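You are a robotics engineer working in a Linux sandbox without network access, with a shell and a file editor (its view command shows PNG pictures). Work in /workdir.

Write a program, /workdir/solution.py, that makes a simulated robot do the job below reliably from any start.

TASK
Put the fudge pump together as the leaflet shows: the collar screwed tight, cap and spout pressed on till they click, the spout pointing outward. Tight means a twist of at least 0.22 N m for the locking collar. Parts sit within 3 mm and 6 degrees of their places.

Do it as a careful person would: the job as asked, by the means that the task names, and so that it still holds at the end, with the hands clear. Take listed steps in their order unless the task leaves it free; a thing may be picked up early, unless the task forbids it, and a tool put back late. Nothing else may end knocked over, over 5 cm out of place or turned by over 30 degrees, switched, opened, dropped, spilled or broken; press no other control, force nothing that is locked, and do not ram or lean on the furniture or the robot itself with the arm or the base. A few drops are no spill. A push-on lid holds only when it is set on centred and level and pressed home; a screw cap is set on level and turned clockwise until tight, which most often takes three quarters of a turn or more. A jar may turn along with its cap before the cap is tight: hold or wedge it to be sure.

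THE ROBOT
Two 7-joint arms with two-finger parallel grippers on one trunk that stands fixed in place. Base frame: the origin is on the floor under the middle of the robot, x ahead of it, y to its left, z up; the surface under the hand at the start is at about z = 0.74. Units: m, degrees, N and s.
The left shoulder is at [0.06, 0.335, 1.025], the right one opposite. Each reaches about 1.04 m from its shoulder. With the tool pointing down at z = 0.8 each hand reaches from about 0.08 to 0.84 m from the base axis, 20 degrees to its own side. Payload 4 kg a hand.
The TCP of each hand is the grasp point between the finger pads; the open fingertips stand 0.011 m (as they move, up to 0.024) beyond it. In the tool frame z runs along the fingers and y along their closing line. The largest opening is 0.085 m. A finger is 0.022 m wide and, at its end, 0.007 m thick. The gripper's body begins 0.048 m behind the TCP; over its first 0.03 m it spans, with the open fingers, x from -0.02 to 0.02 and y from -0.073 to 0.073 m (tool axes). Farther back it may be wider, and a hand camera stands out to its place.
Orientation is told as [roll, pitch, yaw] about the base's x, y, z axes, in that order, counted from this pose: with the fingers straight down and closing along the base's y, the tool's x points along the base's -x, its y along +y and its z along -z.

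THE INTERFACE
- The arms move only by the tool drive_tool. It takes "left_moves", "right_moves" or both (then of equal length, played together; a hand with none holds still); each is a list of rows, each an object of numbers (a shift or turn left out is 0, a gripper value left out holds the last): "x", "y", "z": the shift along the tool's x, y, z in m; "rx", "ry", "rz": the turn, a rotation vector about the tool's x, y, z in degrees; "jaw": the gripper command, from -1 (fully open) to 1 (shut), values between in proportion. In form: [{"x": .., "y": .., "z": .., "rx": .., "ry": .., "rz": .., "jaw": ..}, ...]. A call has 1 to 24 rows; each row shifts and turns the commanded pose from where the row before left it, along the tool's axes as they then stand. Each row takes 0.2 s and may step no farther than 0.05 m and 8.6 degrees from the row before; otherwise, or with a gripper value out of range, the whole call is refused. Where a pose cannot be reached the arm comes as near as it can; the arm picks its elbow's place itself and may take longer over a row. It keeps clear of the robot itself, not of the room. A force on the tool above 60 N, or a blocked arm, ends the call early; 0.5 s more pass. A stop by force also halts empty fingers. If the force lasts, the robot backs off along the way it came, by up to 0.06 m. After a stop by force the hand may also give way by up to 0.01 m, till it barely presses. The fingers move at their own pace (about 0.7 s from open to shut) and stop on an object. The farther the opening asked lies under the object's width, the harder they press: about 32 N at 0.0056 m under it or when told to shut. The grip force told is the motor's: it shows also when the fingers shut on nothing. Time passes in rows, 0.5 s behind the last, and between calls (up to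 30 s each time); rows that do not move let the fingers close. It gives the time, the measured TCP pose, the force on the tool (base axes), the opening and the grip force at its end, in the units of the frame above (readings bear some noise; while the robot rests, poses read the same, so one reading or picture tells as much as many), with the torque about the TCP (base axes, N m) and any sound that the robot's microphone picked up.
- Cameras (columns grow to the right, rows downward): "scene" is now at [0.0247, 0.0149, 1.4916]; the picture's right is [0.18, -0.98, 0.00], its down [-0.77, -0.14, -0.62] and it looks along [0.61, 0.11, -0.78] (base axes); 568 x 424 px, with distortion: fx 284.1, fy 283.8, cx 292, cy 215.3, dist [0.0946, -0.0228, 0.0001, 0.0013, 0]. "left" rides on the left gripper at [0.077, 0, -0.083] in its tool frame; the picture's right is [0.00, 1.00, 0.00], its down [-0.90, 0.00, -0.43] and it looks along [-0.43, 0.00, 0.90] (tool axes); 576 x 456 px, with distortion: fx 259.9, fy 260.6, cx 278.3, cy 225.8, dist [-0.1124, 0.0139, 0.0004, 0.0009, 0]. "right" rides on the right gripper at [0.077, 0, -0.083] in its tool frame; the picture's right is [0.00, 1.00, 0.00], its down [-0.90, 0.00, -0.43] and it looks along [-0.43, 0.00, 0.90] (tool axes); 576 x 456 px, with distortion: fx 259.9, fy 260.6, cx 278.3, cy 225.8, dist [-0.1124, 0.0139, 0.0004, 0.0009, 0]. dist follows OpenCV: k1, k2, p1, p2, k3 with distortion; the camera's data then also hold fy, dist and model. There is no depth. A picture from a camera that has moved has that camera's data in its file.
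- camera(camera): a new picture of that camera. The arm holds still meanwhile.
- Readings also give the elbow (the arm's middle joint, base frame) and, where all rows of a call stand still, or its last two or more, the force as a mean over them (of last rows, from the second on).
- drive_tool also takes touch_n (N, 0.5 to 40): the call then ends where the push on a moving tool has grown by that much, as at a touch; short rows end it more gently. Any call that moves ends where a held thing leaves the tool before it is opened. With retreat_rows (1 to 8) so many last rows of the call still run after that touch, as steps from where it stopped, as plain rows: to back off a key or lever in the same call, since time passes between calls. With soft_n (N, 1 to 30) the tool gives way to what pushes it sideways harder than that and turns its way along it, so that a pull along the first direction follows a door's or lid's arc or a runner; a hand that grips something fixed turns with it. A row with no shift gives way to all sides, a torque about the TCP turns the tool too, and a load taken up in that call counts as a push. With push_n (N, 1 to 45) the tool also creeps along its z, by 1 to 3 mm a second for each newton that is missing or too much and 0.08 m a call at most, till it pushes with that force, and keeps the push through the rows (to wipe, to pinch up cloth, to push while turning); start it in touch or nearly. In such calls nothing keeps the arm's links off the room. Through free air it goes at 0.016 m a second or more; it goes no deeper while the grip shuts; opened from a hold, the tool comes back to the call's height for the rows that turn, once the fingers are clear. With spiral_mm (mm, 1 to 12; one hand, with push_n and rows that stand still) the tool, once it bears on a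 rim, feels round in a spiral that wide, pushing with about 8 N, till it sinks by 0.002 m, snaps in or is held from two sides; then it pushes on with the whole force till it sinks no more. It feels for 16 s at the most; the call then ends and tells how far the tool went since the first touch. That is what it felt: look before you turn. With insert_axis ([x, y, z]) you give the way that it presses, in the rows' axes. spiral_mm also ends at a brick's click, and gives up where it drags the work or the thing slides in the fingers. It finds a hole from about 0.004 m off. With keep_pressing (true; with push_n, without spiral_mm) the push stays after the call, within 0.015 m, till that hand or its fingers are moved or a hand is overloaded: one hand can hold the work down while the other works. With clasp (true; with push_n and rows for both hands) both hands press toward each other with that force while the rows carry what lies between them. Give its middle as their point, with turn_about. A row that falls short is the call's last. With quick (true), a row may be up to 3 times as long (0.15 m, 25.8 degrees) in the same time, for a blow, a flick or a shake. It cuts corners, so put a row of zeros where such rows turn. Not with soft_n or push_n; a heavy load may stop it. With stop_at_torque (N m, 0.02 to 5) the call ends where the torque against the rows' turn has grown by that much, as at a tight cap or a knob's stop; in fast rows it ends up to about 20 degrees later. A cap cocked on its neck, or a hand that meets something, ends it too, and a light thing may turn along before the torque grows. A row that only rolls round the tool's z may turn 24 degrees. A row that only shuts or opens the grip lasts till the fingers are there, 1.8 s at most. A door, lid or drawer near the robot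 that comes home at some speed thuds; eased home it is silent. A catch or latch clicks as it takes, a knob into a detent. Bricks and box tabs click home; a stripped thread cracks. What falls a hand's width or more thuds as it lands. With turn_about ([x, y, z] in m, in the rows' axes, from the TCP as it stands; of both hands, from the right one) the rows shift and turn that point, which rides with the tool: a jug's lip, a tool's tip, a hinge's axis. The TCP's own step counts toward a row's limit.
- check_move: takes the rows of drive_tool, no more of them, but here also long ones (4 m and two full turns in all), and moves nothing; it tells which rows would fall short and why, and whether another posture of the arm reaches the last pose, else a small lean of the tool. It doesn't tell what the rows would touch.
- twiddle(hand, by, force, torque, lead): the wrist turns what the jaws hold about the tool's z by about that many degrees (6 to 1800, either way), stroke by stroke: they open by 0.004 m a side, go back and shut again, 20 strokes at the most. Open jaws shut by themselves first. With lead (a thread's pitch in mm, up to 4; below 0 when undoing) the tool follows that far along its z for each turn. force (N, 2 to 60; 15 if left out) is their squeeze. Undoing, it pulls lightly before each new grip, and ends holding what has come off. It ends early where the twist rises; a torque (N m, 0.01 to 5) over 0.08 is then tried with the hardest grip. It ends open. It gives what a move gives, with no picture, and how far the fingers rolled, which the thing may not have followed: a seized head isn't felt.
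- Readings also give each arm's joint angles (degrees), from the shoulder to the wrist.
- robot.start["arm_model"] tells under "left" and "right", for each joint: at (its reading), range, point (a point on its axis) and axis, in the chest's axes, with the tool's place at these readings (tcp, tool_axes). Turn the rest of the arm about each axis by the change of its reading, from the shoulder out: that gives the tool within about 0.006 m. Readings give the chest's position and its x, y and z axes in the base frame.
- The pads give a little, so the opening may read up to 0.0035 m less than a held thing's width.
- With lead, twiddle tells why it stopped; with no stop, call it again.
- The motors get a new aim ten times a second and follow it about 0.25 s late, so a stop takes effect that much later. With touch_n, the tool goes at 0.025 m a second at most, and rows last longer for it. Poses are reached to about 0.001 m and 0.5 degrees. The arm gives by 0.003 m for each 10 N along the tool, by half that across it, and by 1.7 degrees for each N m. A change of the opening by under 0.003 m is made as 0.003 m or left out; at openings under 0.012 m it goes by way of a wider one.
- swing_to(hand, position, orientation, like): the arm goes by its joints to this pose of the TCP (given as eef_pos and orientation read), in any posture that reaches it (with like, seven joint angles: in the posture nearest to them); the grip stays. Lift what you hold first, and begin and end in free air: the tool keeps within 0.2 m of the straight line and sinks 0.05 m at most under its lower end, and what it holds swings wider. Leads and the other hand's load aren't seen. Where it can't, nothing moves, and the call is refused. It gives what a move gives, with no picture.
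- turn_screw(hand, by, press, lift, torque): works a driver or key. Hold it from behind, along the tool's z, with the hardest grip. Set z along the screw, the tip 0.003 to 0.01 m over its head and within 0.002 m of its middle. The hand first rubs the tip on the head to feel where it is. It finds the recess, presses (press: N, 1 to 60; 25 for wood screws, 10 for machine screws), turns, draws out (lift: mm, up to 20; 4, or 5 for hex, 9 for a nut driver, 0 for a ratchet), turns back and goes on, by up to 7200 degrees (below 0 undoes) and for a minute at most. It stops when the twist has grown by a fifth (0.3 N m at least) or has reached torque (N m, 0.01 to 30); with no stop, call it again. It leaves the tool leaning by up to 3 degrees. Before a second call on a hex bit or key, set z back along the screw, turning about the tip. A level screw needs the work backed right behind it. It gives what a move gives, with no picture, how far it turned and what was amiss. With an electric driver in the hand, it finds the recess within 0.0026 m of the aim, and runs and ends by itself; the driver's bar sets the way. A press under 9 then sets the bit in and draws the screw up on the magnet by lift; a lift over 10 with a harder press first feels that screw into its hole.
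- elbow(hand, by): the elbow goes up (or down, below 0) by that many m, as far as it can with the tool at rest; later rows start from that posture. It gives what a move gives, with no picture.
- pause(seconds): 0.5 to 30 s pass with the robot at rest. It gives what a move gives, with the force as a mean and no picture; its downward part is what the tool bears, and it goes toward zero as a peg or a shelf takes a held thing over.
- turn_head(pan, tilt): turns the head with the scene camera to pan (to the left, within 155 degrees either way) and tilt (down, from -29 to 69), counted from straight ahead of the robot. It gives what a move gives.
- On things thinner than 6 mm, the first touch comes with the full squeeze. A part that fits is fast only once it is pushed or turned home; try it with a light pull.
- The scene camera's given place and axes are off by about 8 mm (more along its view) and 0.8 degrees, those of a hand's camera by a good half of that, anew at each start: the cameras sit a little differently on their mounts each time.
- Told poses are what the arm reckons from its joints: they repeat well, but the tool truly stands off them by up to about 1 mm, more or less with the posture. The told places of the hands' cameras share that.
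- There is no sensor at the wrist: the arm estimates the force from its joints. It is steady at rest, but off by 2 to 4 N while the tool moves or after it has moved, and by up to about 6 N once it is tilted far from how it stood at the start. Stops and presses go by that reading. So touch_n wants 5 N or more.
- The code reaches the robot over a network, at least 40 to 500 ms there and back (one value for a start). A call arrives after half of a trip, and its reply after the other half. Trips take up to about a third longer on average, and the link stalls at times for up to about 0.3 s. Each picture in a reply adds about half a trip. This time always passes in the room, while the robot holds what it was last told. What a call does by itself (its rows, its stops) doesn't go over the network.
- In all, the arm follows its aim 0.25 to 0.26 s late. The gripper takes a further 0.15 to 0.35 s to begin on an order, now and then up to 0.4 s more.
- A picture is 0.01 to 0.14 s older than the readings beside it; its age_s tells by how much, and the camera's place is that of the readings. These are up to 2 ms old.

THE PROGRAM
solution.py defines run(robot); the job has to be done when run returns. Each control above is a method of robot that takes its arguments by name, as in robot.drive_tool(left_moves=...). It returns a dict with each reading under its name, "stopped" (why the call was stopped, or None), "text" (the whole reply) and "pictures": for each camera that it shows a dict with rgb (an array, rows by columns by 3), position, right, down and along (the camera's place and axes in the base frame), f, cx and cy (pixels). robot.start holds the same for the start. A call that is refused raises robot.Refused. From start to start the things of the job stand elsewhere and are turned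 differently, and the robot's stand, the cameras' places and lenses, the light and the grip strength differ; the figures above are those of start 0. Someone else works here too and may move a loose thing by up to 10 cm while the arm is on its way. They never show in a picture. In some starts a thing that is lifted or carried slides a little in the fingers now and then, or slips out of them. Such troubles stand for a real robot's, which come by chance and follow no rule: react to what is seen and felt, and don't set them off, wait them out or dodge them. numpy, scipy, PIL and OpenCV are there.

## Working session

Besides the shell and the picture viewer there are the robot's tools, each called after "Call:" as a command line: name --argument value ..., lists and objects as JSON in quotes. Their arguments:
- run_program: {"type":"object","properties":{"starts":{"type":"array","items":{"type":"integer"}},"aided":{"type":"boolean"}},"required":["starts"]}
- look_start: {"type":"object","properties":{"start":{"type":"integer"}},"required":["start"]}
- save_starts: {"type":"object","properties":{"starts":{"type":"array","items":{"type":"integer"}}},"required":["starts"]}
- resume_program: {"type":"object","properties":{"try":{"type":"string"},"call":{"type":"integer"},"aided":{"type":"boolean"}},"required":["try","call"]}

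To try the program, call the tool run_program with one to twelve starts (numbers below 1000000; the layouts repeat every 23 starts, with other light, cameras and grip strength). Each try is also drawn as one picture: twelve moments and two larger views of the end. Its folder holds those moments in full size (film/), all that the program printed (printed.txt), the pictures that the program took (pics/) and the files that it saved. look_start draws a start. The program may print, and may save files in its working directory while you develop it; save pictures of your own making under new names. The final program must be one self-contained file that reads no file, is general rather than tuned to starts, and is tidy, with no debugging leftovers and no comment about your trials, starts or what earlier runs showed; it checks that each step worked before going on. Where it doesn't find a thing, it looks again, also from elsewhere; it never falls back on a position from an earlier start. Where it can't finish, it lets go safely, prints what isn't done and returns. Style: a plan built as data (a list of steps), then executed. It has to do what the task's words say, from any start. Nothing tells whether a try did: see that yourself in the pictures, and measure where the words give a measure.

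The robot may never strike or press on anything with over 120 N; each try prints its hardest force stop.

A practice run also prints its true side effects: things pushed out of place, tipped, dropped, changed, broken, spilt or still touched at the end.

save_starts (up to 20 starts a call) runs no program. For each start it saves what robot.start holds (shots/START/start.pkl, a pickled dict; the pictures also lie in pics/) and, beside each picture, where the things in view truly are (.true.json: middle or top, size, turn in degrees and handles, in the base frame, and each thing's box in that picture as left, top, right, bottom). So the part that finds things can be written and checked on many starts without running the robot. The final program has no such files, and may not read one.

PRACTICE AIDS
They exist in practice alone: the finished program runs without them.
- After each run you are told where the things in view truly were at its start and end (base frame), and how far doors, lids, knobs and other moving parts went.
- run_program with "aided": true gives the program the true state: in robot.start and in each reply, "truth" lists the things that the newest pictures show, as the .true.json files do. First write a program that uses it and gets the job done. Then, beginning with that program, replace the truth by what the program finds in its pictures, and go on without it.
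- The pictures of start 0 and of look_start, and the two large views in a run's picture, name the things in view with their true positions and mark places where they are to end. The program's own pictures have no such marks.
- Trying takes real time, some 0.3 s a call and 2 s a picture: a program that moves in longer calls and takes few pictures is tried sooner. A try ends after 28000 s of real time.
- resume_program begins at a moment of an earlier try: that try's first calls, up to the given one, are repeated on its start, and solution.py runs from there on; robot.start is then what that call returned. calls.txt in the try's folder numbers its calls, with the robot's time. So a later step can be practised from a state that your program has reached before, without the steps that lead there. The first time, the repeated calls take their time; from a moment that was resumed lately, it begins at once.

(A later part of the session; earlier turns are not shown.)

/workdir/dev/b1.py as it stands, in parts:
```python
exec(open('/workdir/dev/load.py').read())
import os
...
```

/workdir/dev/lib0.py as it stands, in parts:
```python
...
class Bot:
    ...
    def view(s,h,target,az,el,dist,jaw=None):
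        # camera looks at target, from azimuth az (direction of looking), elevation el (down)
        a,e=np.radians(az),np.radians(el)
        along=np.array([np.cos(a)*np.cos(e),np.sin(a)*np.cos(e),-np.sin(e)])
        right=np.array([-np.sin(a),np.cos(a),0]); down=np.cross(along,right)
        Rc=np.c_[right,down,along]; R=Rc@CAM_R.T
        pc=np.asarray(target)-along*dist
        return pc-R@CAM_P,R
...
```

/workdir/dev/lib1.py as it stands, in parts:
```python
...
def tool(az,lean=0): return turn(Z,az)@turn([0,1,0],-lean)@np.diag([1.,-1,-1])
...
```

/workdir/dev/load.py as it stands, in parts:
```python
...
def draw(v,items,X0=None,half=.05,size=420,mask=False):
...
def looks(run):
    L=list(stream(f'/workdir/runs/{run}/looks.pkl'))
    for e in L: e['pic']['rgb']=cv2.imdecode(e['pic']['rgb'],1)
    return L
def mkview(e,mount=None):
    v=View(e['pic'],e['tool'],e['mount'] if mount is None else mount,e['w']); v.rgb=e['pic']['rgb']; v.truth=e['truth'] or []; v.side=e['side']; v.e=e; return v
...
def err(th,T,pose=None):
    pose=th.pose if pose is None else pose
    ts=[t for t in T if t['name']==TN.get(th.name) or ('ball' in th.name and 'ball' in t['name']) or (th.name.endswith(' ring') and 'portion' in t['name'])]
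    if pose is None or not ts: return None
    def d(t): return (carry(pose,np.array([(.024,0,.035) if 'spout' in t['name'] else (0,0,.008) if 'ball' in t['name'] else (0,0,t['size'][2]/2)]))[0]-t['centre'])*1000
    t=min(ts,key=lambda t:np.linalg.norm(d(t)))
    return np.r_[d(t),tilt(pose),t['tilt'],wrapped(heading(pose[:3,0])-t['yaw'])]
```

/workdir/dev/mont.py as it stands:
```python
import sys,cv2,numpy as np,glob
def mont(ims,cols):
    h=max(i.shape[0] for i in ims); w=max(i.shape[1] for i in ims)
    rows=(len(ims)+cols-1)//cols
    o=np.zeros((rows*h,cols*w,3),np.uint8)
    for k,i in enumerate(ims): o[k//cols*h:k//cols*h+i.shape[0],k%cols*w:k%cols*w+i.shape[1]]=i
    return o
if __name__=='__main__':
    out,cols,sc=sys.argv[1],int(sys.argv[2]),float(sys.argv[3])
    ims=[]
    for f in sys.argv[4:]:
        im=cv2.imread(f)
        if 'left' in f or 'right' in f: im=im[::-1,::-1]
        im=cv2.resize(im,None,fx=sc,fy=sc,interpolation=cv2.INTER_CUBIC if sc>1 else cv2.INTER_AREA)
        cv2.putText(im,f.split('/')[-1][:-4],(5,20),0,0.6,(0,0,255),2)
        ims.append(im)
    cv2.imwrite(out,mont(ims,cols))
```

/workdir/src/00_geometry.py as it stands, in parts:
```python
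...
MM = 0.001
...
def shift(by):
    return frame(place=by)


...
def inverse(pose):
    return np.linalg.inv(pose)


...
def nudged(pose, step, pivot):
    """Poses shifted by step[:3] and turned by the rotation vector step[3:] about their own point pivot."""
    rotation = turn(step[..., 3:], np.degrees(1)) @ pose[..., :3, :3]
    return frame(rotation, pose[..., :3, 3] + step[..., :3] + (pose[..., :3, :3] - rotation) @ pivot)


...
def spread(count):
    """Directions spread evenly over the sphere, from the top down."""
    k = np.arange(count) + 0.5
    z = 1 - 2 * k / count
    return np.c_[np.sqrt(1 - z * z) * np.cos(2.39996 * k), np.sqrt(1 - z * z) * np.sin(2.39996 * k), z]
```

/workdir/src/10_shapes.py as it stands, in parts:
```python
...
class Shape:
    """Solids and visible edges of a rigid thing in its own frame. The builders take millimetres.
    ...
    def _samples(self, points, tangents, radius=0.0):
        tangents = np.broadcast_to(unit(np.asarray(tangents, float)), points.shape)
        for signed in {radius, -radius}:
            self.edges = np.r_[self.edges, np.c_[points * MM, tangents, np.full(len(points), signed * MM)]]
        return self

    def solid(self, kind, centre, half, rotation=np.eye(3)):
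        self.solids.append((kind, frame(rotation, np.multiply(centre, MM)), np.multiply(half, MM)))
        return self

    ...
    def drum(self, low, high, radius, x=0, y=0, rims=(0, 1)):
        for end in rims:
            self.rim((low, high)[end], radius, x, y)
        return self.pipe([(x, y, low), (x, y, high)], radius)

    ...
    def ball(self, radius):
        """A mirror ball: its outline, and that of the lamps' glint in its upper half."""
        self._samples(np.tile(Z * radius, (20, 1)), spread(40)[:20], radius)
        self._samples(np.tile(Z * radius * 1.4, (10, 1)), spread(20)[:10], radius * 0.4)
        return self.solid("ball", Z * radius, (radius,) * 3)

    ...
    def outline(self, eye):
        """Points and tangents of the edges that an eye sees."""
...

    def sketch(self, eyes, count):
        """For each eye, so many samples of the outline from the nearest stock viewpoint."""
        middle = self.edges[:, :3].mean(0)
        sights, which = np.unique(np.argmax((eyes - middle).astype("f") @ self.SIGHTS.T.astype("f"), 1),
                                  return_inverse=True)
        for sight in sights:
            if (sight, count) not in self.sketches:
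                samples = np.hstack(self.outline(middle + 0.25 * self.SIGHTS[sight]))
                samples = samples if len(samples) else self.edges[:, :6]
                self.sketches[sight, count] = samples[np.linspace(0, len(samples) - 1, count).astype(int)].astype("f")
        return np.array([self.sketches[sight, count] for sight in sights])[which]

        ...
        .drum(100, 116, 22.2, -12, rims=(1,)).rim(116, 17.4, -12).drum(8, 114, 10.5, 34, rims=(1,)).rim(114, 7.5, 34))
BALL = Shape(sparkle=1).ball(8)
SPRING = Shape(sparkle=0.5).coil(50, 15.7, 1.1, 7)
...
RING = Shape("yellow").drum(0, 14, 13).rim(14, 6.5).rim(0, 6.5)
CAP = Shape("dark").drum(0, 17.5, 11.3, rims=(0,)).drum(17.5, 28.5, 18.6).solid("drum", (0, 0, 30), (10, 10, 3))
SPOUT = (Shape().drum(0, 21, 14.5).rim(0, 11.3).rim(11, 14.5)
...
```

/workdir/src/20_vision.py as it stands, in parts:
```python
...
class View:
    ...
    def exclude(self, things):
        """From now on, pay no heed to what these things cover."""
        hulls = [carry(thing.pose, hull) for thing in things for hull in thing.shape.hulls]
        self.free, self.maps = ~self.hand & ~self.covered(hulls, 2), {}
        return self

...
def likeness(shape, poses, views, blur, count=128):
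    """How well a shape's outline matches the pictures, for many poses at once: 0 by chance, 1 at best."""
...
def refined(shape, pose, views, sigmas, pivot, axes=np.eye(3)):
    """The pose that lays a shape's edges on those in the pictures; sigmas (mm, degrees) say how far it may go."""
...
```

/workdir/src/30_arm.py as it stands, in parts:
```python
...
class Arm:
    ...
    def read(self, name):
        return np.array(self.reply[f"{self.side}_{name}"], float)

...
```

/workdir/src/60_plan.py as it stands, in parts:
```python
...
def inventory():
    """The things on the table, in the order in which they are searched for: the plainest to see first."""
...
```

View /workdir/pics/b1.png

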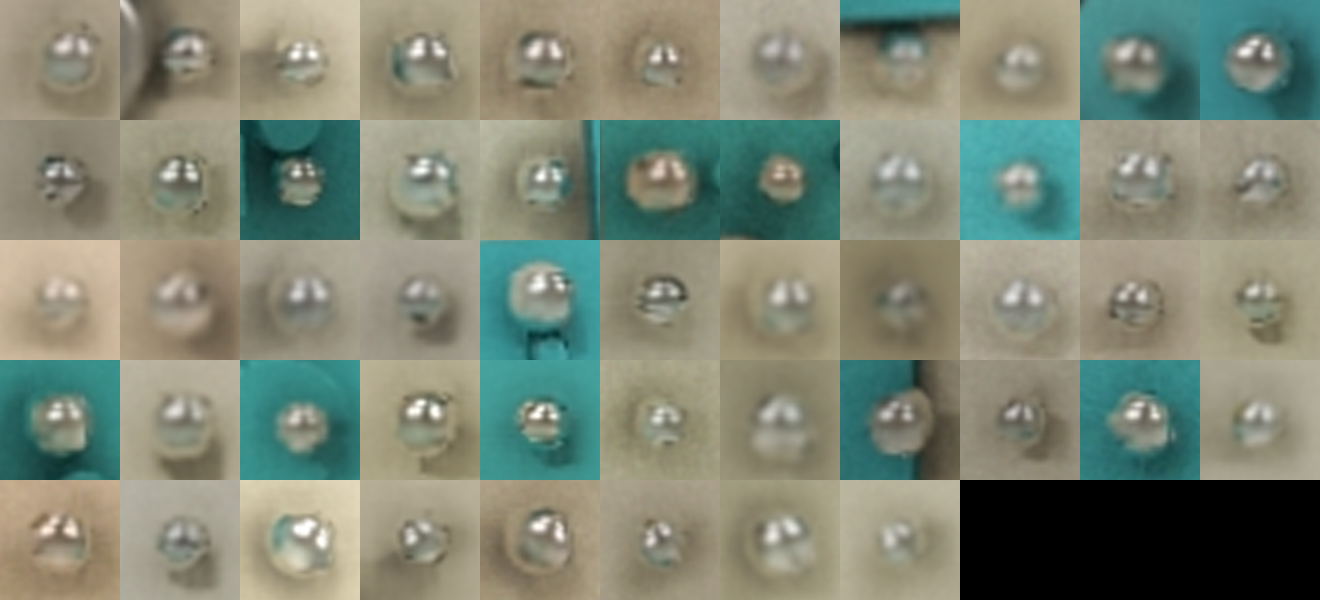

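```bash
cd /workdir; python - <<'E'
import re
p='src/10_shapes.py'; s=open(p).read()
s=s.replace('''CAP = Shape("dark").drum(0, 17.5, 11.3, rims=(0,)).drum(17.5, 28.5, 18.6).solid("drum", (0, 0, 30), (10, 10, 3))''','''CAP = Shape("dark").drum(0, 17.5, 11.4, rims=(0,)).drum(17.5, 29, 18.7).solid("drum", (0, 0, 30), (10, 10, 3))''')
s=s.replace('''        self._samples(np.tile(Z * radius, (20, 1)), spread(40)[:20], radius)
        self._samples(np.tile(Z * radius * 1.4, (10, 1)), spread(20)[:10], radius * 0.4)
''','''        for height, size in ((1, 1), (1.5, 0.55), (1.5, 0.25)):
            self._samples(np.tile(Z * radius * height, (10, 1)), spread(20)[:10], radius * size)
''').replace("A mirror ball: its outline, and that of the lamps' glint in its upper half.","A mirror ball: its outline, and rings round the lamps' glint in its upper half.")
s=s.replace('''    def sketch(self, eyes, count):''','''    def seen_from(self, eye):
        """A shape that has just the edges that an eye sees of this one."""
        seen = Shape(self.colour, sparkle=self.sparkle)
        seen.edges = np.pad(np.hstack(self.outline(eye)), ((0, 0), (0, 1)))
        return seen

    def sketch(self, eyes, count):''')
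s=s.replace("BALL = Shape(sparkle=1).ball(8)","BALL = Shape(sparkle=2).ball(8)")
open(p,'w').write(s)
E
cat > dev/h2.py <<'E'
exec(open('/workdir/dev/load.py').read())
inv={t.name:t for t in inventory()}
def seen(shape,pose,view): return shape.seen_from((inverse(pose)@view.pose)[:3,3])
def climb2(shape, poses, views, sigmas, blurs, pivot, axes, stiff):
    random, sigmas = np.random.default_rng(0), np.r_[np.multiply(sigmas[:3], MM), np.radians(sigmas[3:])]
    drift=np.zeros(6)
    for scale, blur in zip(np.geomspace(1, 0.15, len(blurs)), blurs):
        u = random.normal(size=(40, 6)) * scale; u=np.r_[u,-u]+drift
        steps=u*sigmas @ np.kron(np.eye(2), axes.T)
        scores = likeness(shape, nudged(poses, steps, pivot), views, blur, 64)-stiff*(u**2).sum(1)
        drift=u[np.argsort(-scores)[:8]].mean(0)
    return nudged(poses,drift*sigmas @ np.kron(np.eye(2), axes.T),pivot)
def est(part,handle,tool,pose,v):
    pivot=handle.middle; closing, along = tool[:3, 1], (pose @ handle.pose)[:3, 2]
    axes = np.c_[np.cross(closing, along), closing, along]
    tipping, rolling = 3 * bool(part.tilts) + 0.01, 3 * (not part.round) + 0.01
    zs=2 if part.tilts else .3
    slid = climb2(seen(part.shape,pose,v), pose, [v], (3, 0.2, zs, 0.2, 2 * tipping, rolling),np.repeat([4, 2.5, 1.5], 4), pivot, axes,ST)
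    fits = np.array([refined(part.shape, start, [v], (1.5, 0.2, 0.35*zs, 0.2, tipping, rolling), pivot, axes) for start in (pose, slid)])
    return fits,[likeness(seen(part.shape,f,v),f[None],[v],1.)[0] for f in fits]
ST=float(sys.argv[1]); out={}
for run in sys.argv[2:]:
    L=looks(run); prev=None
    for e in L:
        if not e['load']: prev=None; continue
        if prev==e['load']: continue
        prev=e['load']; part=inv[e['load']]; v=mkview(e).exclude([]); T=e['truth']
        handle=min(part.handles,key=lambda h:abs(h.width*MM-e['w'])); pose=e['tool']@e['held']; cl=e['tool'][:3,1]; ac=np.cross(cl,Z)
        line=f'{run[4:]} {e["n"]} {part.name:11s}'
        for name,st in (('0',np.zeros(6)),('dn3',np.r_[.003*Z,0,0,0]),('dn7',np.r_[.007*Z,0,0,0]),('x4',np.r_[.004*ac,0,0,0]),('p8',np.r_[0,0,0,np.radians(8)*cl])):
            fits,lk=est(part,handle,e['tool'],nudged(pose,st,handle.middle),v)
            es=[err(part,T,f) for f in fits]
            f=lambda x:f'{np.hypot(x[0],x[1]):3.1f},{x[2]:4.1f},{abs(x[3]-x[4])*("ball" not in part.name):2.0f}'
            line+=f' |{name} {lk[0]:.2f} {f(es[0])} {lk[1]:.2f} {f(es[1])}'
        print(line)
E
python dev/h2.py 0.01 020_start1 020_start10 020_start19
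```

```text
start1 94 first ball  |0 1.39 1.4,-1.0, 0 1.51 3.8,-1.1, 0 |dn3 1.40 1.6, 2.0, 0 1.50 5.8, 1.9, 0 |dn7 1.06 1.5, 6.0, 0 1.42 3.9, 5.9, 0 |x4 1.30 2.8,-1.0, 0 1.51 3.7,-1.1, 0 |p8 1.41 1.5,-1.1, 0 1.52 4.6,-0.5, 0
start1 164 second ball |0 1.33 0.6, 1.0, 0 1.35 0.7, 0.9, 0 |dn3 1.19 0.4, 4.0, 0 1.29 1.8, 3.9, 0 |dn7 1.08 1.7, 7.9, 0 1.13 2.7, 7.9, 0 |x4 1.11 3.9, 1.0, 0 1.35 0.7, 0.9, 0 |p8 1.29 0.5, 1.0, 0 1.44 6.0, 1.7, 0
start1 236 spring      |0 0.54 2.1,-0.1, 1 0.57 3.0, 0.2, 3 |dn3 0.54 2.2, 2.8, 1 0.58 2.7, 3.2, 4 |dn7 0.57 2.5, 6.8, 3 0.59 2.8, 6.7, 3 |x4 0.56 2.2,-0.2, 2 0.57 3.0, 0.1, 4 |p8 0.54 3.2, 0.1, 8 0.57 3.0, 0.3, 4
start1 295 plunger     |0 0.40 0.9, 0.2, 0 0.40 1.0,-0.2, 0 |dn3 0.38 0.9, 3.1, 0 0.39 1.0, 2.4, 0 |dn7 0.35 1.0, 7.1, 0 0.35 0.9, 6.2, 0 |x4 0.03 5.2, 0.1, 0 0.41 0.9,-0.6, 0 |p8 0.21 4.0, 0.5, 6 0.41 0.9,-0.6, 0
start1 369 cover       |0 0.23 0.1, 9.1, 6 0.59 0.9, 0.1, 0 |dn3 0.22 0.9,10.3, 7 0.59 0.7, 0.3, 1 |dn7 0.15 2.0,14.5, 7 0.54 1.8, 0.6, 3 |x4 0.59 1.0, 0.3, 0 0.59 0.9, 0.1, 0 |p8 0.17 0.5,15.0, 0 0.59 1.0, 0.1, 0
start1 462 collar      |0 0.47 0.8,-0.7, 1 0.48 0.8,-1.5, 0 |dn3 0.42 0.4, 2.3, 2 0.47 0.5, 0.2, 1 |dn7 0.31 1.0, 6.5, 3 0.42 0.4, 2.3, 2 |x4 0.22 5.0,-0.5, 2 0.48 0.9,-1.4, 1 |p8 0.46 0.6,-0.3, 3 0.47 0.9,-1.4, 1
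start1 745 first ring  |0 0.56 1.0,-1.0, 0 0.56 0.9,-1.5, 1 |dn3 0.53 0.9, 1.8, 0 0.56 0.7, 0.4, 3 |dn7 0.44 0.5, 6.0, 0 0.50 0.8, 3.6, 3 |x4 0.16 6.5,-1.0, 1 0.56 1.0,-1.5, 0 |p8 0.55 0.6,-0.9, 5 0.57 0.7,-1.3, 4
start1 821 second ring |0 0.52 0.4, 0.0, 0 0.53 0.5,-0.8, 1 |dn3 0.47 0.4, 2.9, 0 0.50 0.6, 1.3, 2 |dn7 0.38 0.2, 7.0, 0 0.46 0.7, 4.2, 3 |x4 0.12 4.8, 0.1, 1 0.52 0.3,-0.9, 1 |p8 0.53 0.8, 0.0, 6 0.53 0.8,-0.5, 5
start1 898 cap         |0 0.61 0.4, 0.4, 0 0.61 0.4, 0.3, 0 |dn3 0.56 0.2, 2.9, 0 0.61 0.3, 1.0, 1 |dn7 0.38 0.8, 7.0, 0 0.59 0.6, 2.4, 5 |x4 -0.01 4.3, 0.2, 0 0.61 0.5, 0.3, 1 |p8 0.61 1.2, 0.8, 8 0.61 1.1, 1.6, 8
start10 92 first ball  |0 1.44 0.6,-1.4, 0 1.50 1.5,-1.4, 0 |dn3 1.48 0.5, 1.6, 0 1.51 0.2, 1.6, 0 |dn7 1.50 1.4, 5.6, 0 1.51 1.4, 5.6, 0 |x4 1.50 1.6,-1.4, 0 1.50 1.6,-1.4, 0 |p8 1.43 0.6,-1.4, 0 1.52 1.6,-1.7, 0
start10 146 second ball |0 1.49 3.2, 1.0, 0 1.53 5.0, 0.9, 0 |dn3 1.24 2.9, 4.0, 0 1.51 6.9, 3.9, 0 |dn7 1.08 2.8, 8.0, 0 1.46 9.8, 7.9, 0 |x4 1.27 0.6, 1.0, 0 1.54 4.9, 0.9, 0 |p8 1.46 3.8, 1.0, 0 1.51 5.6, 1.2, 0
start10 206 spring      |0 0.60 1.3, 0.2, 3 0.61 1.5, 0.4, 4 |dn3 0.61 1.1, 3.1, 3 0.62 1.8, 3.3, 5 |dn7 0.59 0.9, 7.1, 4 0.62 1.7, 5.7, 5 |x4 0.42 3.7, 0.0, 1 0.60 1.5, 0.0, 4 |p8 0.61 2.2, 0.4, 6 0.61 1.6, 0.5, 4
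start10 271 plunger     |0 0.24 0.8, 0.0, 1 0.25 0.8,-0.5, 0 |dn3 0.22 1.5, 2.6, 0 0.24 1.4, 1.2, 1 |dn7 0.14 0.9, 6.8, 0 0.20 1.8, 4.7, 2 |x4 0.14 3.0,-0.2, 1 0.25 1.3, 0.7, 0 |p8 -0.00 4.4, 0.2, 8 0.22 1.5, 0.2, 0
start10 340 cover       |0 0.51 0.1, 0.3, 0 0.51 0.1, 0.3, 0 |dn3 0.49 1.7, 0.4, 2 0.51 0.7, 0.4, 1 |dn7 0.32 1.2, 3.3, 4 0.48 2.1, 0.6, 3 |x4 0.51 0.2, 0.3, 0 0.51 0.2, 0.3, 0 |p8 0.31 0.5, 3.7, 4 0.51 0.1, 0.3, 0
start10 439 collar      |0 0.41 0.5, 1.3, 1 0.44 0.3,-0.6, 0 |dn3 0.37 0.9, 4.1, 2 0.42 0.5, 1.4, 1 |dn7 0.29 2.0, 8.4, 0 0.36 1.0, 4.6, 4 |x4 0.17 3.7, 1.3, 1 0.44 0.3,-0.6, 0 |p8 0.41 0.4, 1.5, 3 0.44 0.3,-0.4, 0
start10 774 first ring  |0 0.53 0.3, 0.1, 0 0.53 0.3,-0.6, 0 |dn3 0.48 0.3, 2.9, 0 0.51 0.5, 1.3, 3 |dn7 0.40 1.0, 7.0, 0 0.44 0.4, 4.3, 4 |x4 0.13 5.2, 0.1, 1 0.54 0.3,-0.7, 2 |p8 0.52 0.8, 0.2, 6 0.53 0.6,-0.2, 4
start10 852 second ring |0 0.53 0.3,-0.0, 0 0.53 0.2,-0.4, 1 |dn3 0.49 0.3, 2.8, 0 0.52 0.2, 1.2, 1 |dn7 0.35 0.9, 7.0, 0 0.46 0.4, 4.5, 2 |x4 0.13 5.7, 0.0, 0 0.53 0.6,-0.3, 3 |p8 0.54 0.3, 0.1, 6 0.54 0.2,-0.2, 4
start10 922 cap         |0 0.53 0.2, 0.8, 0 0.53 0.2, 0.6, 0 |dn3 0.48 0.5, 3.2, 0 0.53 0.6, 1.4, 2 |dn7 0.21 0.7, 7.5, 0 0.50 1.5, 2.9, 7 |x4 -0.08 3.8, 0.6, 0 0.53 0.1, 0.4, 1 |p8 0.52 1.7, 1.2, 8 0.52 1.8, 1.9, 9
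start19 92 first ball  |0 1.32 1.5,-1.4, 0 1.47 2.8,-1.5, 0 |dn3 1.31 1.0, 1.6, 0 1.44 5.9, 1.5, 0 |dn7 1.10 0.7, 5.6, 0 1.45 9.3, 5.5, 0 |x4 1.27 4.5,-1.4, 0 1.47 1.5,-1.5, 0 |p8 1.32 0.3,-1.3, 0 1.45 3.7,-0.8, 0
start19 146 second ball |0 0.74 6.5, 1.2, 0 1.37 4.2, 1.0, 0 |dn3 0.66 5.0, 4.2, 0 1.35 7.2, 4.0, 0 |dn7 0.32 5.4, 8.2, 0 1.36 9.2, 8.0, 0 |x4 0.60 8.0, 1.1, 0 1.36 4.5, 1.0, 0 |p8 0.71 6.4, 1.0, 0 1.25 1.7, 1.9, 0
start19 213 spring      |0 0.58 0.6, 0.4, 2 0.62 1.5, 0.5, 1 |dn3 0.60 0.6, 3.3, 2 0.62 2.9, 3.4, 5 |dn7 0.59 0.6, 7.2, 2 0.63 2.4, 7.3, 4 |x4 0.44 4.3, 0.4, 1 0.59 1.2, 1.1, 1 |p8 0.56 0.7, 0.5, 7 0.60 3.6, 1.2, 7
start19 285 plunger     |0 0.32 0.4,-0.1, 0 0.25 0.8, 0.0, 1 |dn3 0.32 0.6, 2.9, 0 0.32 0.6, 2.9, 0 |dn7 0.31 0.9, 6.9, 0 0.32 0.9, 6.2, 0 |x4 0.02 4.1,-0.1, 1 0.25 0.8,-1.0, 1 |p8 0.16 5.9, 0.2, 7 0.25 0.8,-0.9, 1
start19 365 collar      |0 0.59 0.5,-0.1, 1 0.59 0.5,-0.2, 1 |dn3 0.55 1.2, 3.2, 3 0.58 0.8, 1.2, 2 |dn7 0.44 0.8, 7.7, 0 0.52 1.5, 4.0, 3 |x4 0.22 3.1, 0.3, 0 0.59 0.5,-0.2, 1 |p8 0.59 0.6, 0.0, 2 0.59 0.5,-0.1, 1
start19 412 cover       |0 0.28 1.1, 7.0, 7 0.54 0.5, 0.5, 0 |dn3 0.21 1.6,10.1, 7 0.53 0.9, 0.6, 1 |dn7 0.15 3.4,13.0, 6 0.50 2.3, 0.7, 3 |x4 0.54 0.6, 0.6, 1 0.54 0.6, 0.5, 1 |p8 0.18 1.3,12.6, 1 0.54 0.5, 0.5, 0
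```

```bash
cd /workdir; cat > dev/c5.py <<'E'
exec(open('/workdir/dev/load.py').read())
ims=[]
for run in ('020_start1','020_start10','020_start19'):
    for e in looks(run):
        if e['load'] and 'ball' in e['load']:
            v=mkview(e); p=e['tool']@e['held']
            t=min([t for t in e['truth'] if 'ball' in t['name']],key=lambda t:np.linalg.norm(t['centre']-p[:3,3]))
            r=t['size'][0]/2; s=Shape()._samples(np.zeros((12,3)),spread(24)[:12],r*1000)
            ims.append(draw(v,[(s,shift(t['centre']))],np.array(t['centre']),.022,300))
cv2.imwrite('/workdir/pics/c5.png',np.vstack([np.hstack(ims[i:i+4]) for i in range(0,12,4)]))
E
python dev/c5.py
```

```text
(no output)
```

View /workdir/pics/c5.png

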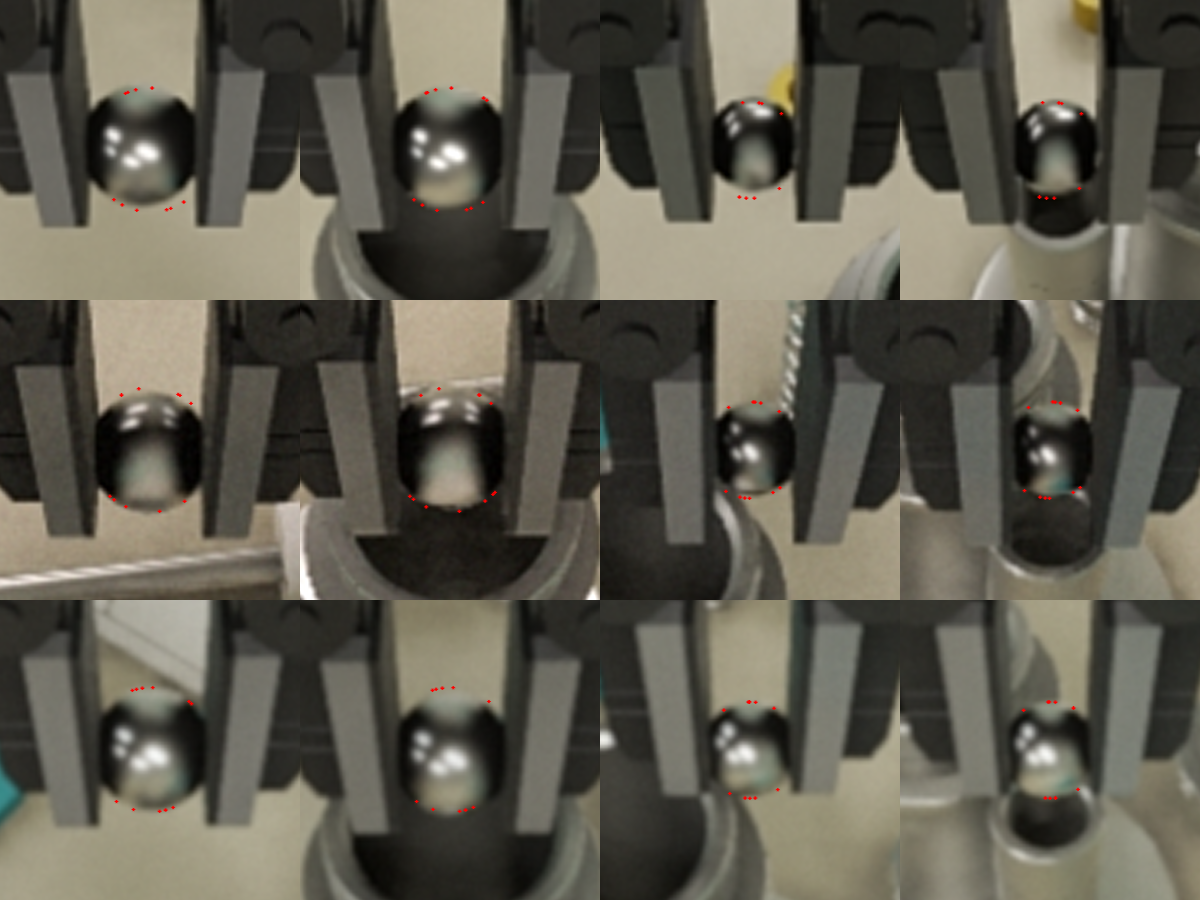

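```bash
cd /workdir; awk '/== screw the collar/,/== put the first ring/' runs/020_start10/trace.txt | cut -c1-150 | sed -n '30,125p'; echo ...;  awk '/== screw the collar/,/== put the first ring/' runs/020_start10/trace.txt | grep -E "push_n|above" | cut -c1-200 | tail -32
```

```text
  426 t656 l drive 1   [811.1 -87.7 806.2] F [3.6 0.6 0.1] Mz -0.22 w 51.2   
  428 t659 l drive 5  {'touch_n': 8} [824.8 -92.6 785.9] F [ 1.5 -0.1  0.8] Mz -0.22 w 51.2   
  430 t663 l drive 1 jaw  [824.8 -92.5 785.9] F [ 1.2 -0.2  0.6] Mz -0.23 w 38.8   
  432 t666 l drive 4   [824.6 -92.2 815.5] F [ 1.7  0.4 -2.2] Mz -0.14 w 38.8   
  434 t669 l swing    [824.8 -92.5 956.5] F [ 3.4  0.8 -0.1] Mz -0.29 w 38.8   [ 32  68  -2  18  14  61 -20]
  435 t673 l swing    [755.4  72.8 935.7] F [ 2.9 -1.7 -0.2] Mz -0.03 w 38.8   [14 57 -4 38 -8 72 40]
  436 t677 l swing    [655.3 169.7 989.5] F [ 0.8 -1.5  1.1] Mz -0.10 w 38.8   [ -1  46   2  58 -36  82 103]
  439 picture
 sight_load collar err [-0.3 -0.4  1.3] tilt 2.6/2 like 0.40 held [-20.   -0.   42.1] 32.3 
 refit body err [ 0.2  1.4 -0.1] tilt 0.0/0 yaw 0.2 
 rod_offset [0.2 0.3 0. ] err [ 0.5  0.5 -0.1] tilt 0.0/0 
  440 t681 l drive 4   [650.4 108.1 985.6] F [ 1.7 -0.1  0.4] Mz -0.16 w 38.8   
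  442 t683 l drive 1   [650.8 106.8 985.3] F [ 0.9 -1.3 -0.3] Mz -0.06 w 38.8   
  444 t685 l drive 1   [651.7 107.4 985.4] F [ 0.5 -1.3  0.3] Mz -0.15 w 38.8   
  446 t688 l drive 1   [651.  107.4 985.5] F [ 1.2 -0.2  0.5] Mz -0.09 w 38.8   
  449 picture
 sight_load collar err [-0.3 -1.   0.9] tilt 0.5/1 like 0.37 held [-19.9   0.   42.2] 31.5 
  450 t691 l drive 1   [651.1 107.1 980.8] F [ 1.  -0.4  0.1] Mz -0.11 w 38.8   
  452 t693 l drive 1   [651.5 106.6 980.1] F [ 1.2 -0.3  0.2] Mz -0.03 w 38.8   
  454 t696 l drive 1   [650.3 107.  980.2] F [ 2.2 -0.2 -0.5] Mz -0.03 w 38.8   
  456 t698 l drive 1   [650.2 106.8 980.3] F [ 2.4 -0.1  0.2] Mz -0.16 w 38.8   
  458 t704 l drive 24  {'touch_n': 7} [650.4 106.7 910.3] F [ 1.2 -1.4  1.3] Mz -0.16 w 38.8   
  459 t707 l drive 6  {'touch_n': 7} [650.9 105.4 897.3] F [ 1.4 -0.4  3.2] Mz -0.13 w 38.8 stopped in row 6 (left hand): the force on the tool change
 above 1.0 
 above 1.0 
  461 t709 l drive 1 jaw  [650.5 106.3 897.2] F [ 1.2 -1.1  1.7] Mz -0.07 w 50.8   
  463 t712 l drive 5   [652.1 129.6 935.9] F [0.9 0.4 1.4] Mz -0.16 w 50.8   
  465 t715 l swing    [652.6 129.5 994.7] F [ 1.3 -1.1 -0.7] Mz -0.08 w 50.8   [  4  45   2  56 -33  81  97]
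  466 t720 l swing    [650.7 101.5 990.9] F [ 1.7 -0.7  0.4] Mz 0.01 w 50.8   [21 49 -1 40  1 90 10]
  467 t722 l swing    [650.4 101.2 918. ] F [ 2.1 -1.5  0.4] Mz 0.10 w 50.8   [21 51 -1 51  1 78 10]
  470 picture
 refit body err [ 0.2  1.3 -0. ] tilt 0.0/0 yaw 0.8 
  471 t727 l drive 1 jaw  [650.4 101.3 917.9] F [ 2.1 -1.3  0.3] Mz 0.09 w 44.8   
  473 t729 l drive 2   [650.1 101.2 892.2] F [ 2.2 -1.1  1.4] Mz 0.30 w 44.8   
  475 t732 l drive 1 jaw  [650.1 100.8 892.8] F [ 1.  -2.3  1.8] Mz 0.29 w 39.2   
  477 t739 l drive 24  {'push_n': 20, 'stop_at_torque': 0.3} [650.8 100.2 891.3] F [-5.5 -0.4 20.2] Mz 0.16 w 38.8   
 above -1.2 
  479 t741 l drive 1   [650.9 100.2 891.3] F [-2.8 -2.  10.8] Mz 0.10 w 38.8   
  481 t743 l drive 1   [650.9 100.2 891.3] F [-1.3 -2.6  5.4] Mz 0.10 w 38.8   
  483 t745 l drive 1   [650.9 100.2 891.3] F [-0.4 -2.7  4.7] Mz 0.07 w 38.8   
  485 t747 l drive 1   [650.9 100.3 891.3] F [ 1.3 -3.7  1.9] Mz 0.10 w 38.8   
  487 t750 l drive 1 jaw  [650.7 101.3 892.2] F [ 1.7 -0.3  0.8] Mz 0.21 w 44.8   
  489 t756 l drive 20   [650.4 101.2 890.4] F [ 1.9 -1.7  1.7] Mz 0.09 w 45.2   
  491 t758 l drive 1   [650.4 101.2 891.4] F [ 1.7 -2.   1.7] Mz 0.10 w 44.8   
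  493 t761 l drive 1 jaw  [650.2 100.9 891.5] F [ 3.7 -4.   1.3] Mz 0.07 w 38.8   
  495 t767 l drive 24  {'push_n': 20, 'stop_at_torque': 0.3} [651.4 100.7 890.6] F [-2.8  0.5 19.9] Mz 0.05 w 38.8   
 above -0.7 
  497 t769 l drive 1   [651.4 100.6 890.6] F [ 1.4 -1.1  9.9] Mz 0.01 w 38.8   
  499 t772 l drive 1   [651.3 100.6 890.6] F [ 2.5 -1.6  4.6] Mz 0.02 w 38.8   
  501 t774 l drive 1   [651.3 100.7 890.6] F [ 3.3 -1.8  2.2] Mz 0.02 w 38.8   
  503 t776 l drive 1 jaw  [650.3 101.5 889.7] F [1.2 0.3 1.7] Mz 0.01 w 44.8   
  505 t783 l drive 20   [650.2 101.4 889.6] F [ 2.6 -0.4  3.7] Mz 0.08 w 45.2   
  507 t785 l drive 1   [650.1 101.5 889.6] F [ 2.  -0.4  3.9] Mz -0.02 w 45.2   
  509 t788 l drive 1   [649.9 101.3 890.6] F [ 2.  -0.3  0.9] Mz -0.09 w 44.8   
  511 t790 l drive 1 jaw  [650.3 100.9 890.9] F [ 1.3 -0.9  0.9] Mz 0.01 w 40.0   
  513 t799 l drive 24  {'push_n': 20, 'stop_at_torque': 0.3} [651.5 100.5 890. ] F [-1.2 -0.8 20.5] Mz 0.21 w 40.0   
 above -0.6 
  515 t801 l drive 1   [651.6 100.5 890. ] F [ 2.1 -2.   9.6] Mz 0.22 w 40.0   
  517 t804 l drive 1   [651.5 100.5 890. ] F [ 3.3 -2.6  4.4] Mz 0.20 w 40.0   
  519 t806 l drive 1   [651.5 100.5 890. ] F [ 4.  -3.   2.9] Mz 0.21 w 40.0   
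  521 t808 l drive 1 jaw  [650.5 100.9 889.4] F [ 1.6 -3.   2.7] Mz 0.14 w 44.8   
  523 t814 l drive 20   [650.9 100.4 889.8] F [ 2.2 -1.   3.9] Mz 0.04 w 45.2   
  525 t816 l drive 1   [650.2 101.1 889.8] F [ 2.7 -1.9  4. ] Mz 0.07 w 45.2   
  527 t819 l drive 1 jaw  [649.5 101.1 890.4] F [ 2.1 -1.1  6. ] Mz 0.12 w 40.0   
  529 t826 l drive 24  {'push_n': 20, 'stop_at_torque': 0.3} [652.4 101.2 889.7] F [-2.7 -0.2 18.8] Mz 0.00 w 39.6   
 above -0.3 
  531 t828 l drive 1   [652.4 101.2 889.7] F [ 0.6 -1.5  9.5] Mz -0.07 w 39.6   
  533 t830 l drive 1   [652.4 101.2 889.7] F [ 1.8 -1.9  3.9] Mz -0.08 w 39.6   
  535 t832 l drive 1   [652.4 101.2 889.7] F [ 2.3 -2.4  3. ] Mz -0.06 w 39.6   
  537 t835 l drive 1 jaw  [651.8 102.5 889.1] F [-0.3 -0.5  1.9] Mz 0.02 w 44.8   
  539 t841 l drive 21   [649.8 100.5 889.2] F [ 2.7 -0.9  1.2] Mz -0.08 w 44.8   
  541 t843 l drive 1   [650.4 101.7 889.7] F [ 2.3 -1.6  2.4] Mz 0.09 w 44.8   
  543 t846 l drive 1 jaw  [649.9 101.1 890.1] F [ 2.4 -2.4  0.7] Mz 0.12 w 39.2   
  545 t853 l drive 24  {'push_n': 20, 'stop_at_torque': 0.3} [652.1 100.7 889. ] F [-2.6  0.9 18.3] Mz 0.12 w 38.8   
 above -0.7 
  547 t855 l drive 1   [652.1 100.7 889. ] F [-0.3  0.1  9.7] Mz 0.08 w 38.8   
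  549 t857 l drive 1   [652.1 100.7 889. ] F [ 1.4 -0.9  5. ] Mz 0.08 w 38.8   
  551 t859 l drive 1   [652.1 100.7 889.1] F [ 2.5 -1.3  2.8] Mz 0.08 w 38.8   
  553 t862 l drive 1 jaw  [650.9 102.3 888.5] F [1.6 0.  3.3] Mz 0.07 w 45.2   
  555 t868 l drive 20   [649.5 100.5 888.8] F [ 1.6 -1.2  3.2] Mz 0.04 w 45.2   
  557 t870 l drive 1   [650.3 101.4 888.9] F [ 1.6 -2.4  3.5] Mz 0.24 w 45.2   
  559 t872 l drive 1 jaw  [650.1 100.9 889.6] F [ 1.5 -1.6  5.9] Mz 0.05 w 40.0   
  561 t880 l drive 24  {'push_n': 20, 'stop_at_torque': 0.3} [652.2 100.8 888.9] F [ 0.8 -0.9 19.2] Mz 0.11 w 40.0   
 above -0.1 
  563 t882 l drive 1   [652.2 100.9 889. ] F [ 4.  -2.7  9.3] Mz 0.07 w 40.0   
  565 t884 l drive 1   [652.1 100.9 889. ] F [ 5.2 -3.1  5.5] Mz 0.06 w 40.0   
  567 t886 l drive 1   [651.9 101.  889.1] F [ 5.5 -3.4  3. ] Mz 0.02 w 40.0   
  569 t889 l drive 1 jaw  [652.  100.8 888.9] F [ 0.4 -1.4  1.2] Mz 0.12 w 44.8   
  571 t895 l drive 20   [648.1 101.9 888.5] F [ 1.7 -1.7  1. ] Mz 0.05 w 45.2   
  573 t897 l drive 1   [650.2 101.9 888.7] F [ 1.4 -1.7  1.7] Mz 0.02 w 45.2   
  575 t901 l drive 1 jaw  [650.1 100.7 889.2] F [ 4.3 -2.9  2.4] Mz 0.04 w 39.6   
  577 t907 l drive 24  {'push_n': 20, 'stop_at_torque': 0.3} [651.7 100.8 888.4] F [-1.  -2.7 20.7] Mz -0.03 w 39.6   
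 above -0.5 
  579 t909 l drive 1   [651.6 100.9 888.4] F [ 4.9 -4.1  8.7] Mz -0.01 w 39.6   
  581 t912 l drive 1   [651.4 101.1 888.5] F [ 4.9 -4.4  5.5] Mz 0.01 w 39.6   
  583 t914 l drive 1   [651.3 101.3 888.5] F [ 4.1 -4.9  2.6] Mz 0.02 w 39.6   
...
  477 t739 l drive 24  {'push_n': 20, 'stop_at_torque': 0.3} [650.8 100.2 891.3] F [-5.5 -0.4 20.2] Mz 0.16 w 38.8   
 above -1.2 
  495 t767 l drive 24  {'push_n': 20, 'stop_at_torque': 0.3} [651.4 100.7 890.6] F [-2.8  0.5 19.9] Mz 0.05 w 38.8   
 above -0.7 
  513 t799 l drive 24  {'push_n': 20, 'stop_at_torque': 0.3} [651.5 100.5 890. ] F [-1.2 -0.8 20.5] Mz 0.21 w 40.0   
 above -0.6 
  529 t826 l drive 24  {'push_n': 20, 'stop_at_torque': 0.3} [652.4 101.2 889.7] F [-2.7 -0.2 18.8] Mz 0.00 w 39.6   
 above -0.3 
  545 t853 l drive 24  {'push_n': 20, 'stop_at_torque': 0.3} [652.1 100.7 889. ] F [-2.6  0.9 18.3] Mz 0.12 w 38.8   
 above -0.7 
  561 t880 l drive 24  {'push_n': 20, 'stop_at_torque': 0.3} [652.2 100.8 888.9] F [ 0.8 -0.9 19.2] Mz 0.11 w 40.0   
 above -0.1 
  577 t907 l drive 24  {'push_n': 20, 'stop_at_torque': 0.3} [651.7 100.8 888.4] F [-1.  -2.7 20.7] Mz -0.03 w 39.6   
 above -0.5 
  595 t936 l drive 24  {'push_n': 20, 'stop_at_torque': 0.3} [651.2 100.6 888.1] F [-4.2 -0.8 20.5] Mz 0.11 w 39.2   
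 above -0.3 
  611 t967 l drive 24  {'push_n': 20, 'stop_at_torque': 0.3} [651.3 100.4 887.5] F [-2.6  0.6 20.8] Mz 0.00 w 38.8   
 above -0.6 
  631 t1002 l drive 24  {'push_n': 20, 'stop_at_torque': 0.3} [652.1 100.8 887.4] F [-0.8  3.  20.1] Mz 0.04 w 40.0   
 above -0.1 
  651 t1036 l drive 24  {'push_n': 20, 'stop_at_torque': 0.3} [652.  100.6 887. ] F [-3.1  1.4 20.7] Mz 0.06 w 40.0   
 above -0.4 
  667 t1065 l drive 24  {'push_n': 20, 'stop_at_torque': 0.3} [652.7 101.3 886.7] F [ 0.6 -0.7 20.2] Mz 0.13 w 39.6   
 above -0.3 
  685 t1091 l drive 24  {'push_n': 20, 'stop_at_torque': 0.3} [650.3 101.2 886.6] F [ 0.7 -1.7  1.4] Mz 0.01 w 38.8 stopped in row 5 (left hand): the torque grew by the amount asked; the commanded pos
 above -0.1 
  693 t1106 l drive 24  {'push_n': 20, 'stop_at_torque': 0.3} [651.8 100.7 885.6] F [-0.8 -0.1 21. ] Mz 0.14 w 39.6   
 above -1.0 
  707 t1126 l drive 24  {'push_n': 20, 'stop_at_torque': 0.3} [650.8 100.9 885.9] F [ 0.5 -1.1  1.7] Mz -0.16 w 39.6 stopped in row 6 (left hand): the torque grew by the amount asked; the commanded po
 above -0.6 
  715 t1136 l drive 24  {'push_n': 20, 'stop_at_torque': 0.3} [650.6 100.8 886.9] F [ 2.8 -1.6  1.2] Mz -0.19 w 39.6 stopped in row 2 (left hand): the torque grew by the amount asked; the commanded po
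 above 0.4 
```

```bash
cd /workdir; for r in runs/01[0-6]_start1; do echo "== $r"; grep -n -i -E "push_n|torque|twid" $r/calls.txt | cut -c1-230 | head -4; done; grep -l stop_at_torque runs/0*/solution.py; sed -n 1,60p runs/013_start1/printed.txt | cut -c1-260
```

```text
== runs/010_start1
== runs/011_start1
173:173 273.2 s twiddle
175:175 307.2 s twiddle
177:177 334.1 s twiddle
== runs/012_start1
173:173 273.2 s twiddle
175:175 307.2 s twiddle
== runs/013_start1
173:173 273.2 s twiddle
175:175 307.2 s twiddle
== runs/014_start1
173:173 273.2 s twiddle
175:175 307.2 s twiddle
== runs/015_start1
== runs/016_start1
runs/010_start1/solution.py
runs/018_start0/solution.py
runs/018_start1/solution.py
runs/018_start10/solution.py
runs/018_start11/solution.py
runs/018_start2/solution.py
runs/018_start3/solution.py
runs/018_start4/solution.py
runs/018_start5/solution.py
runs/018_start6/solution.py
runs/018_start7/solution.py
runs/018_start8/solution.py
runs/018_start9/solution.py
runs/019_start12/solution.py
runs/019_start13/solution.py
runs/019_start14/solution.py
runs/019_start15/solution.py
runs/019_start16/solution.py
runs/019_start17/solution.py
runs/019_start18/solution.py
runs/019_start19/solution.py
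runs/019_start20/solution.py
runs/019_start21/solution.py
runs/019_start22/solution.py
runs/020_start1/solution.py
runs/020_start10/solution.py
runs/020_start19/solution.py
[10.9, 55.5, -28.4, 51.7, 23.9, 78.3, 106.7]
[42.3, 59.8, 58.9, 55.3, -47.8, 85.3, -37.5]
[0.18, 0.43, -0.04]
0 [0.6504, 0.1007, 0.889] [0.0, 0.4, 179.7] [-7.6, 4.1, 23.2] [-0.15, 0.09, 0.2] 0.0389 None None
     collar -16.0 0.861 body -90.0
1 [0.6511, 0.0999, 0.8866] [-0.1, 0.3, 150.0] [-5.4, 3.0, 25.3] [-0.02, 0.25, 0.29] 0.0385 None None
     collar -45.0 0.861 body -90.0
2 [0.6508, 0.0995, 0.8865] [-0.1, 0.2, 129.8] [-8.1, 2.4, 25.7] [0.06, 0.31, 0.26] 0.0385 None None
     collar -65.0 0.861 body -90.0
3 [0.6507, 0.0994, 0.8864] [-0.1, 0.3, 121.9] [-6.4, 0.1, 25.2] [0.37, 0.51, 0.24] 0.0385 None None
     collar -73.0 0.861 body -90.0
4 [0.6505, 0.0992, 0.8862] [-0.1, 0.2, 113.8] [-4.3, 1.4, 24.6] [0.29, 0.84, 0.11] 0.0385 None None
     collar -81.0 0.861 body -90.0
5 [0.6503, 0.0991, 0.8861] [-0.1, 0.2, 105.9] [-4.6, 1.3, 24.8] [0.3, 0.81, 0.22] 0.0385 None None
     collar -89.0 0.861 body -90.0
6 [0.6502, 0.099, 0.8861] [-0.1, 0.2, 97.8] [-4.7, 2.0, 24.6] [0.19, 0.6, 0.12] 0.0385 None None
     collar -98.0 0.861 body -90.0
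7 [0.65, 0.099, 0.886] [-0.1, 0.2, 90.5] [-4.6, 1.7, 24.8] [0.3, 0.84, 0.51] 0.0385 None None
     collar -105.0 0.861 body -90.0
8 [0.6504, 0.0985, 0.886] [-0.1, 0.2, 82.9] [-6.4, 2.4, 26.2] [0.03, 0.94, 0.61] 0.0392 None None
     collar -108.0 0.861 body -91.0
9 [0.6495, 0.0967, 0.8859] [-0.1, 0.1, 74.7] [-4.5, 0.8, 24.4] [0.04, 0.93, 0.56] 0.04 None None
     collar -109.0 0.861 body -92.0
10 [0.6483, 0.0952, 0.886] [-0.1, 0.3, 66.2] [-7.9, -2.8, 23.4] [0.35, 1.0, 0.37] 0.04 None None
     collar -109.0 0.861 body -92.0
11 [0.6464, 0.0944, 0.886] [0.0, 0.3, 58.3] [-10.0, -1.3, 25.5] [0.01, 0.82, 0.39] 0.0389 None None
     collar -109.0 0.861 body -92.0
12 [0.6478, 0.0969, 0.8861] [0.0, 0.1, 50.6] [-12.3, -0.2, 24.7] [0.45, 0.44, 0.46] 0.0389 None None
     collar -114.0 0.861 body -96.0
13 [0.6487, 0.0982, 0.8862] [0.0, -0.3, 42.7] [-9.7, 0.9, 26.3] [0.42, 0.34, 0.68] 0.0392 None None
     collar -117.0 0.861 body -99.0
14 [0.6475, 0.0991, 0.8861] [0.1, -0.2, 34.4] [-10.7, 1.7, 24.3] [0.92, 0.71, 0.25] 0.0389 None None
     collar -119.0 0.861 body -100.0
```

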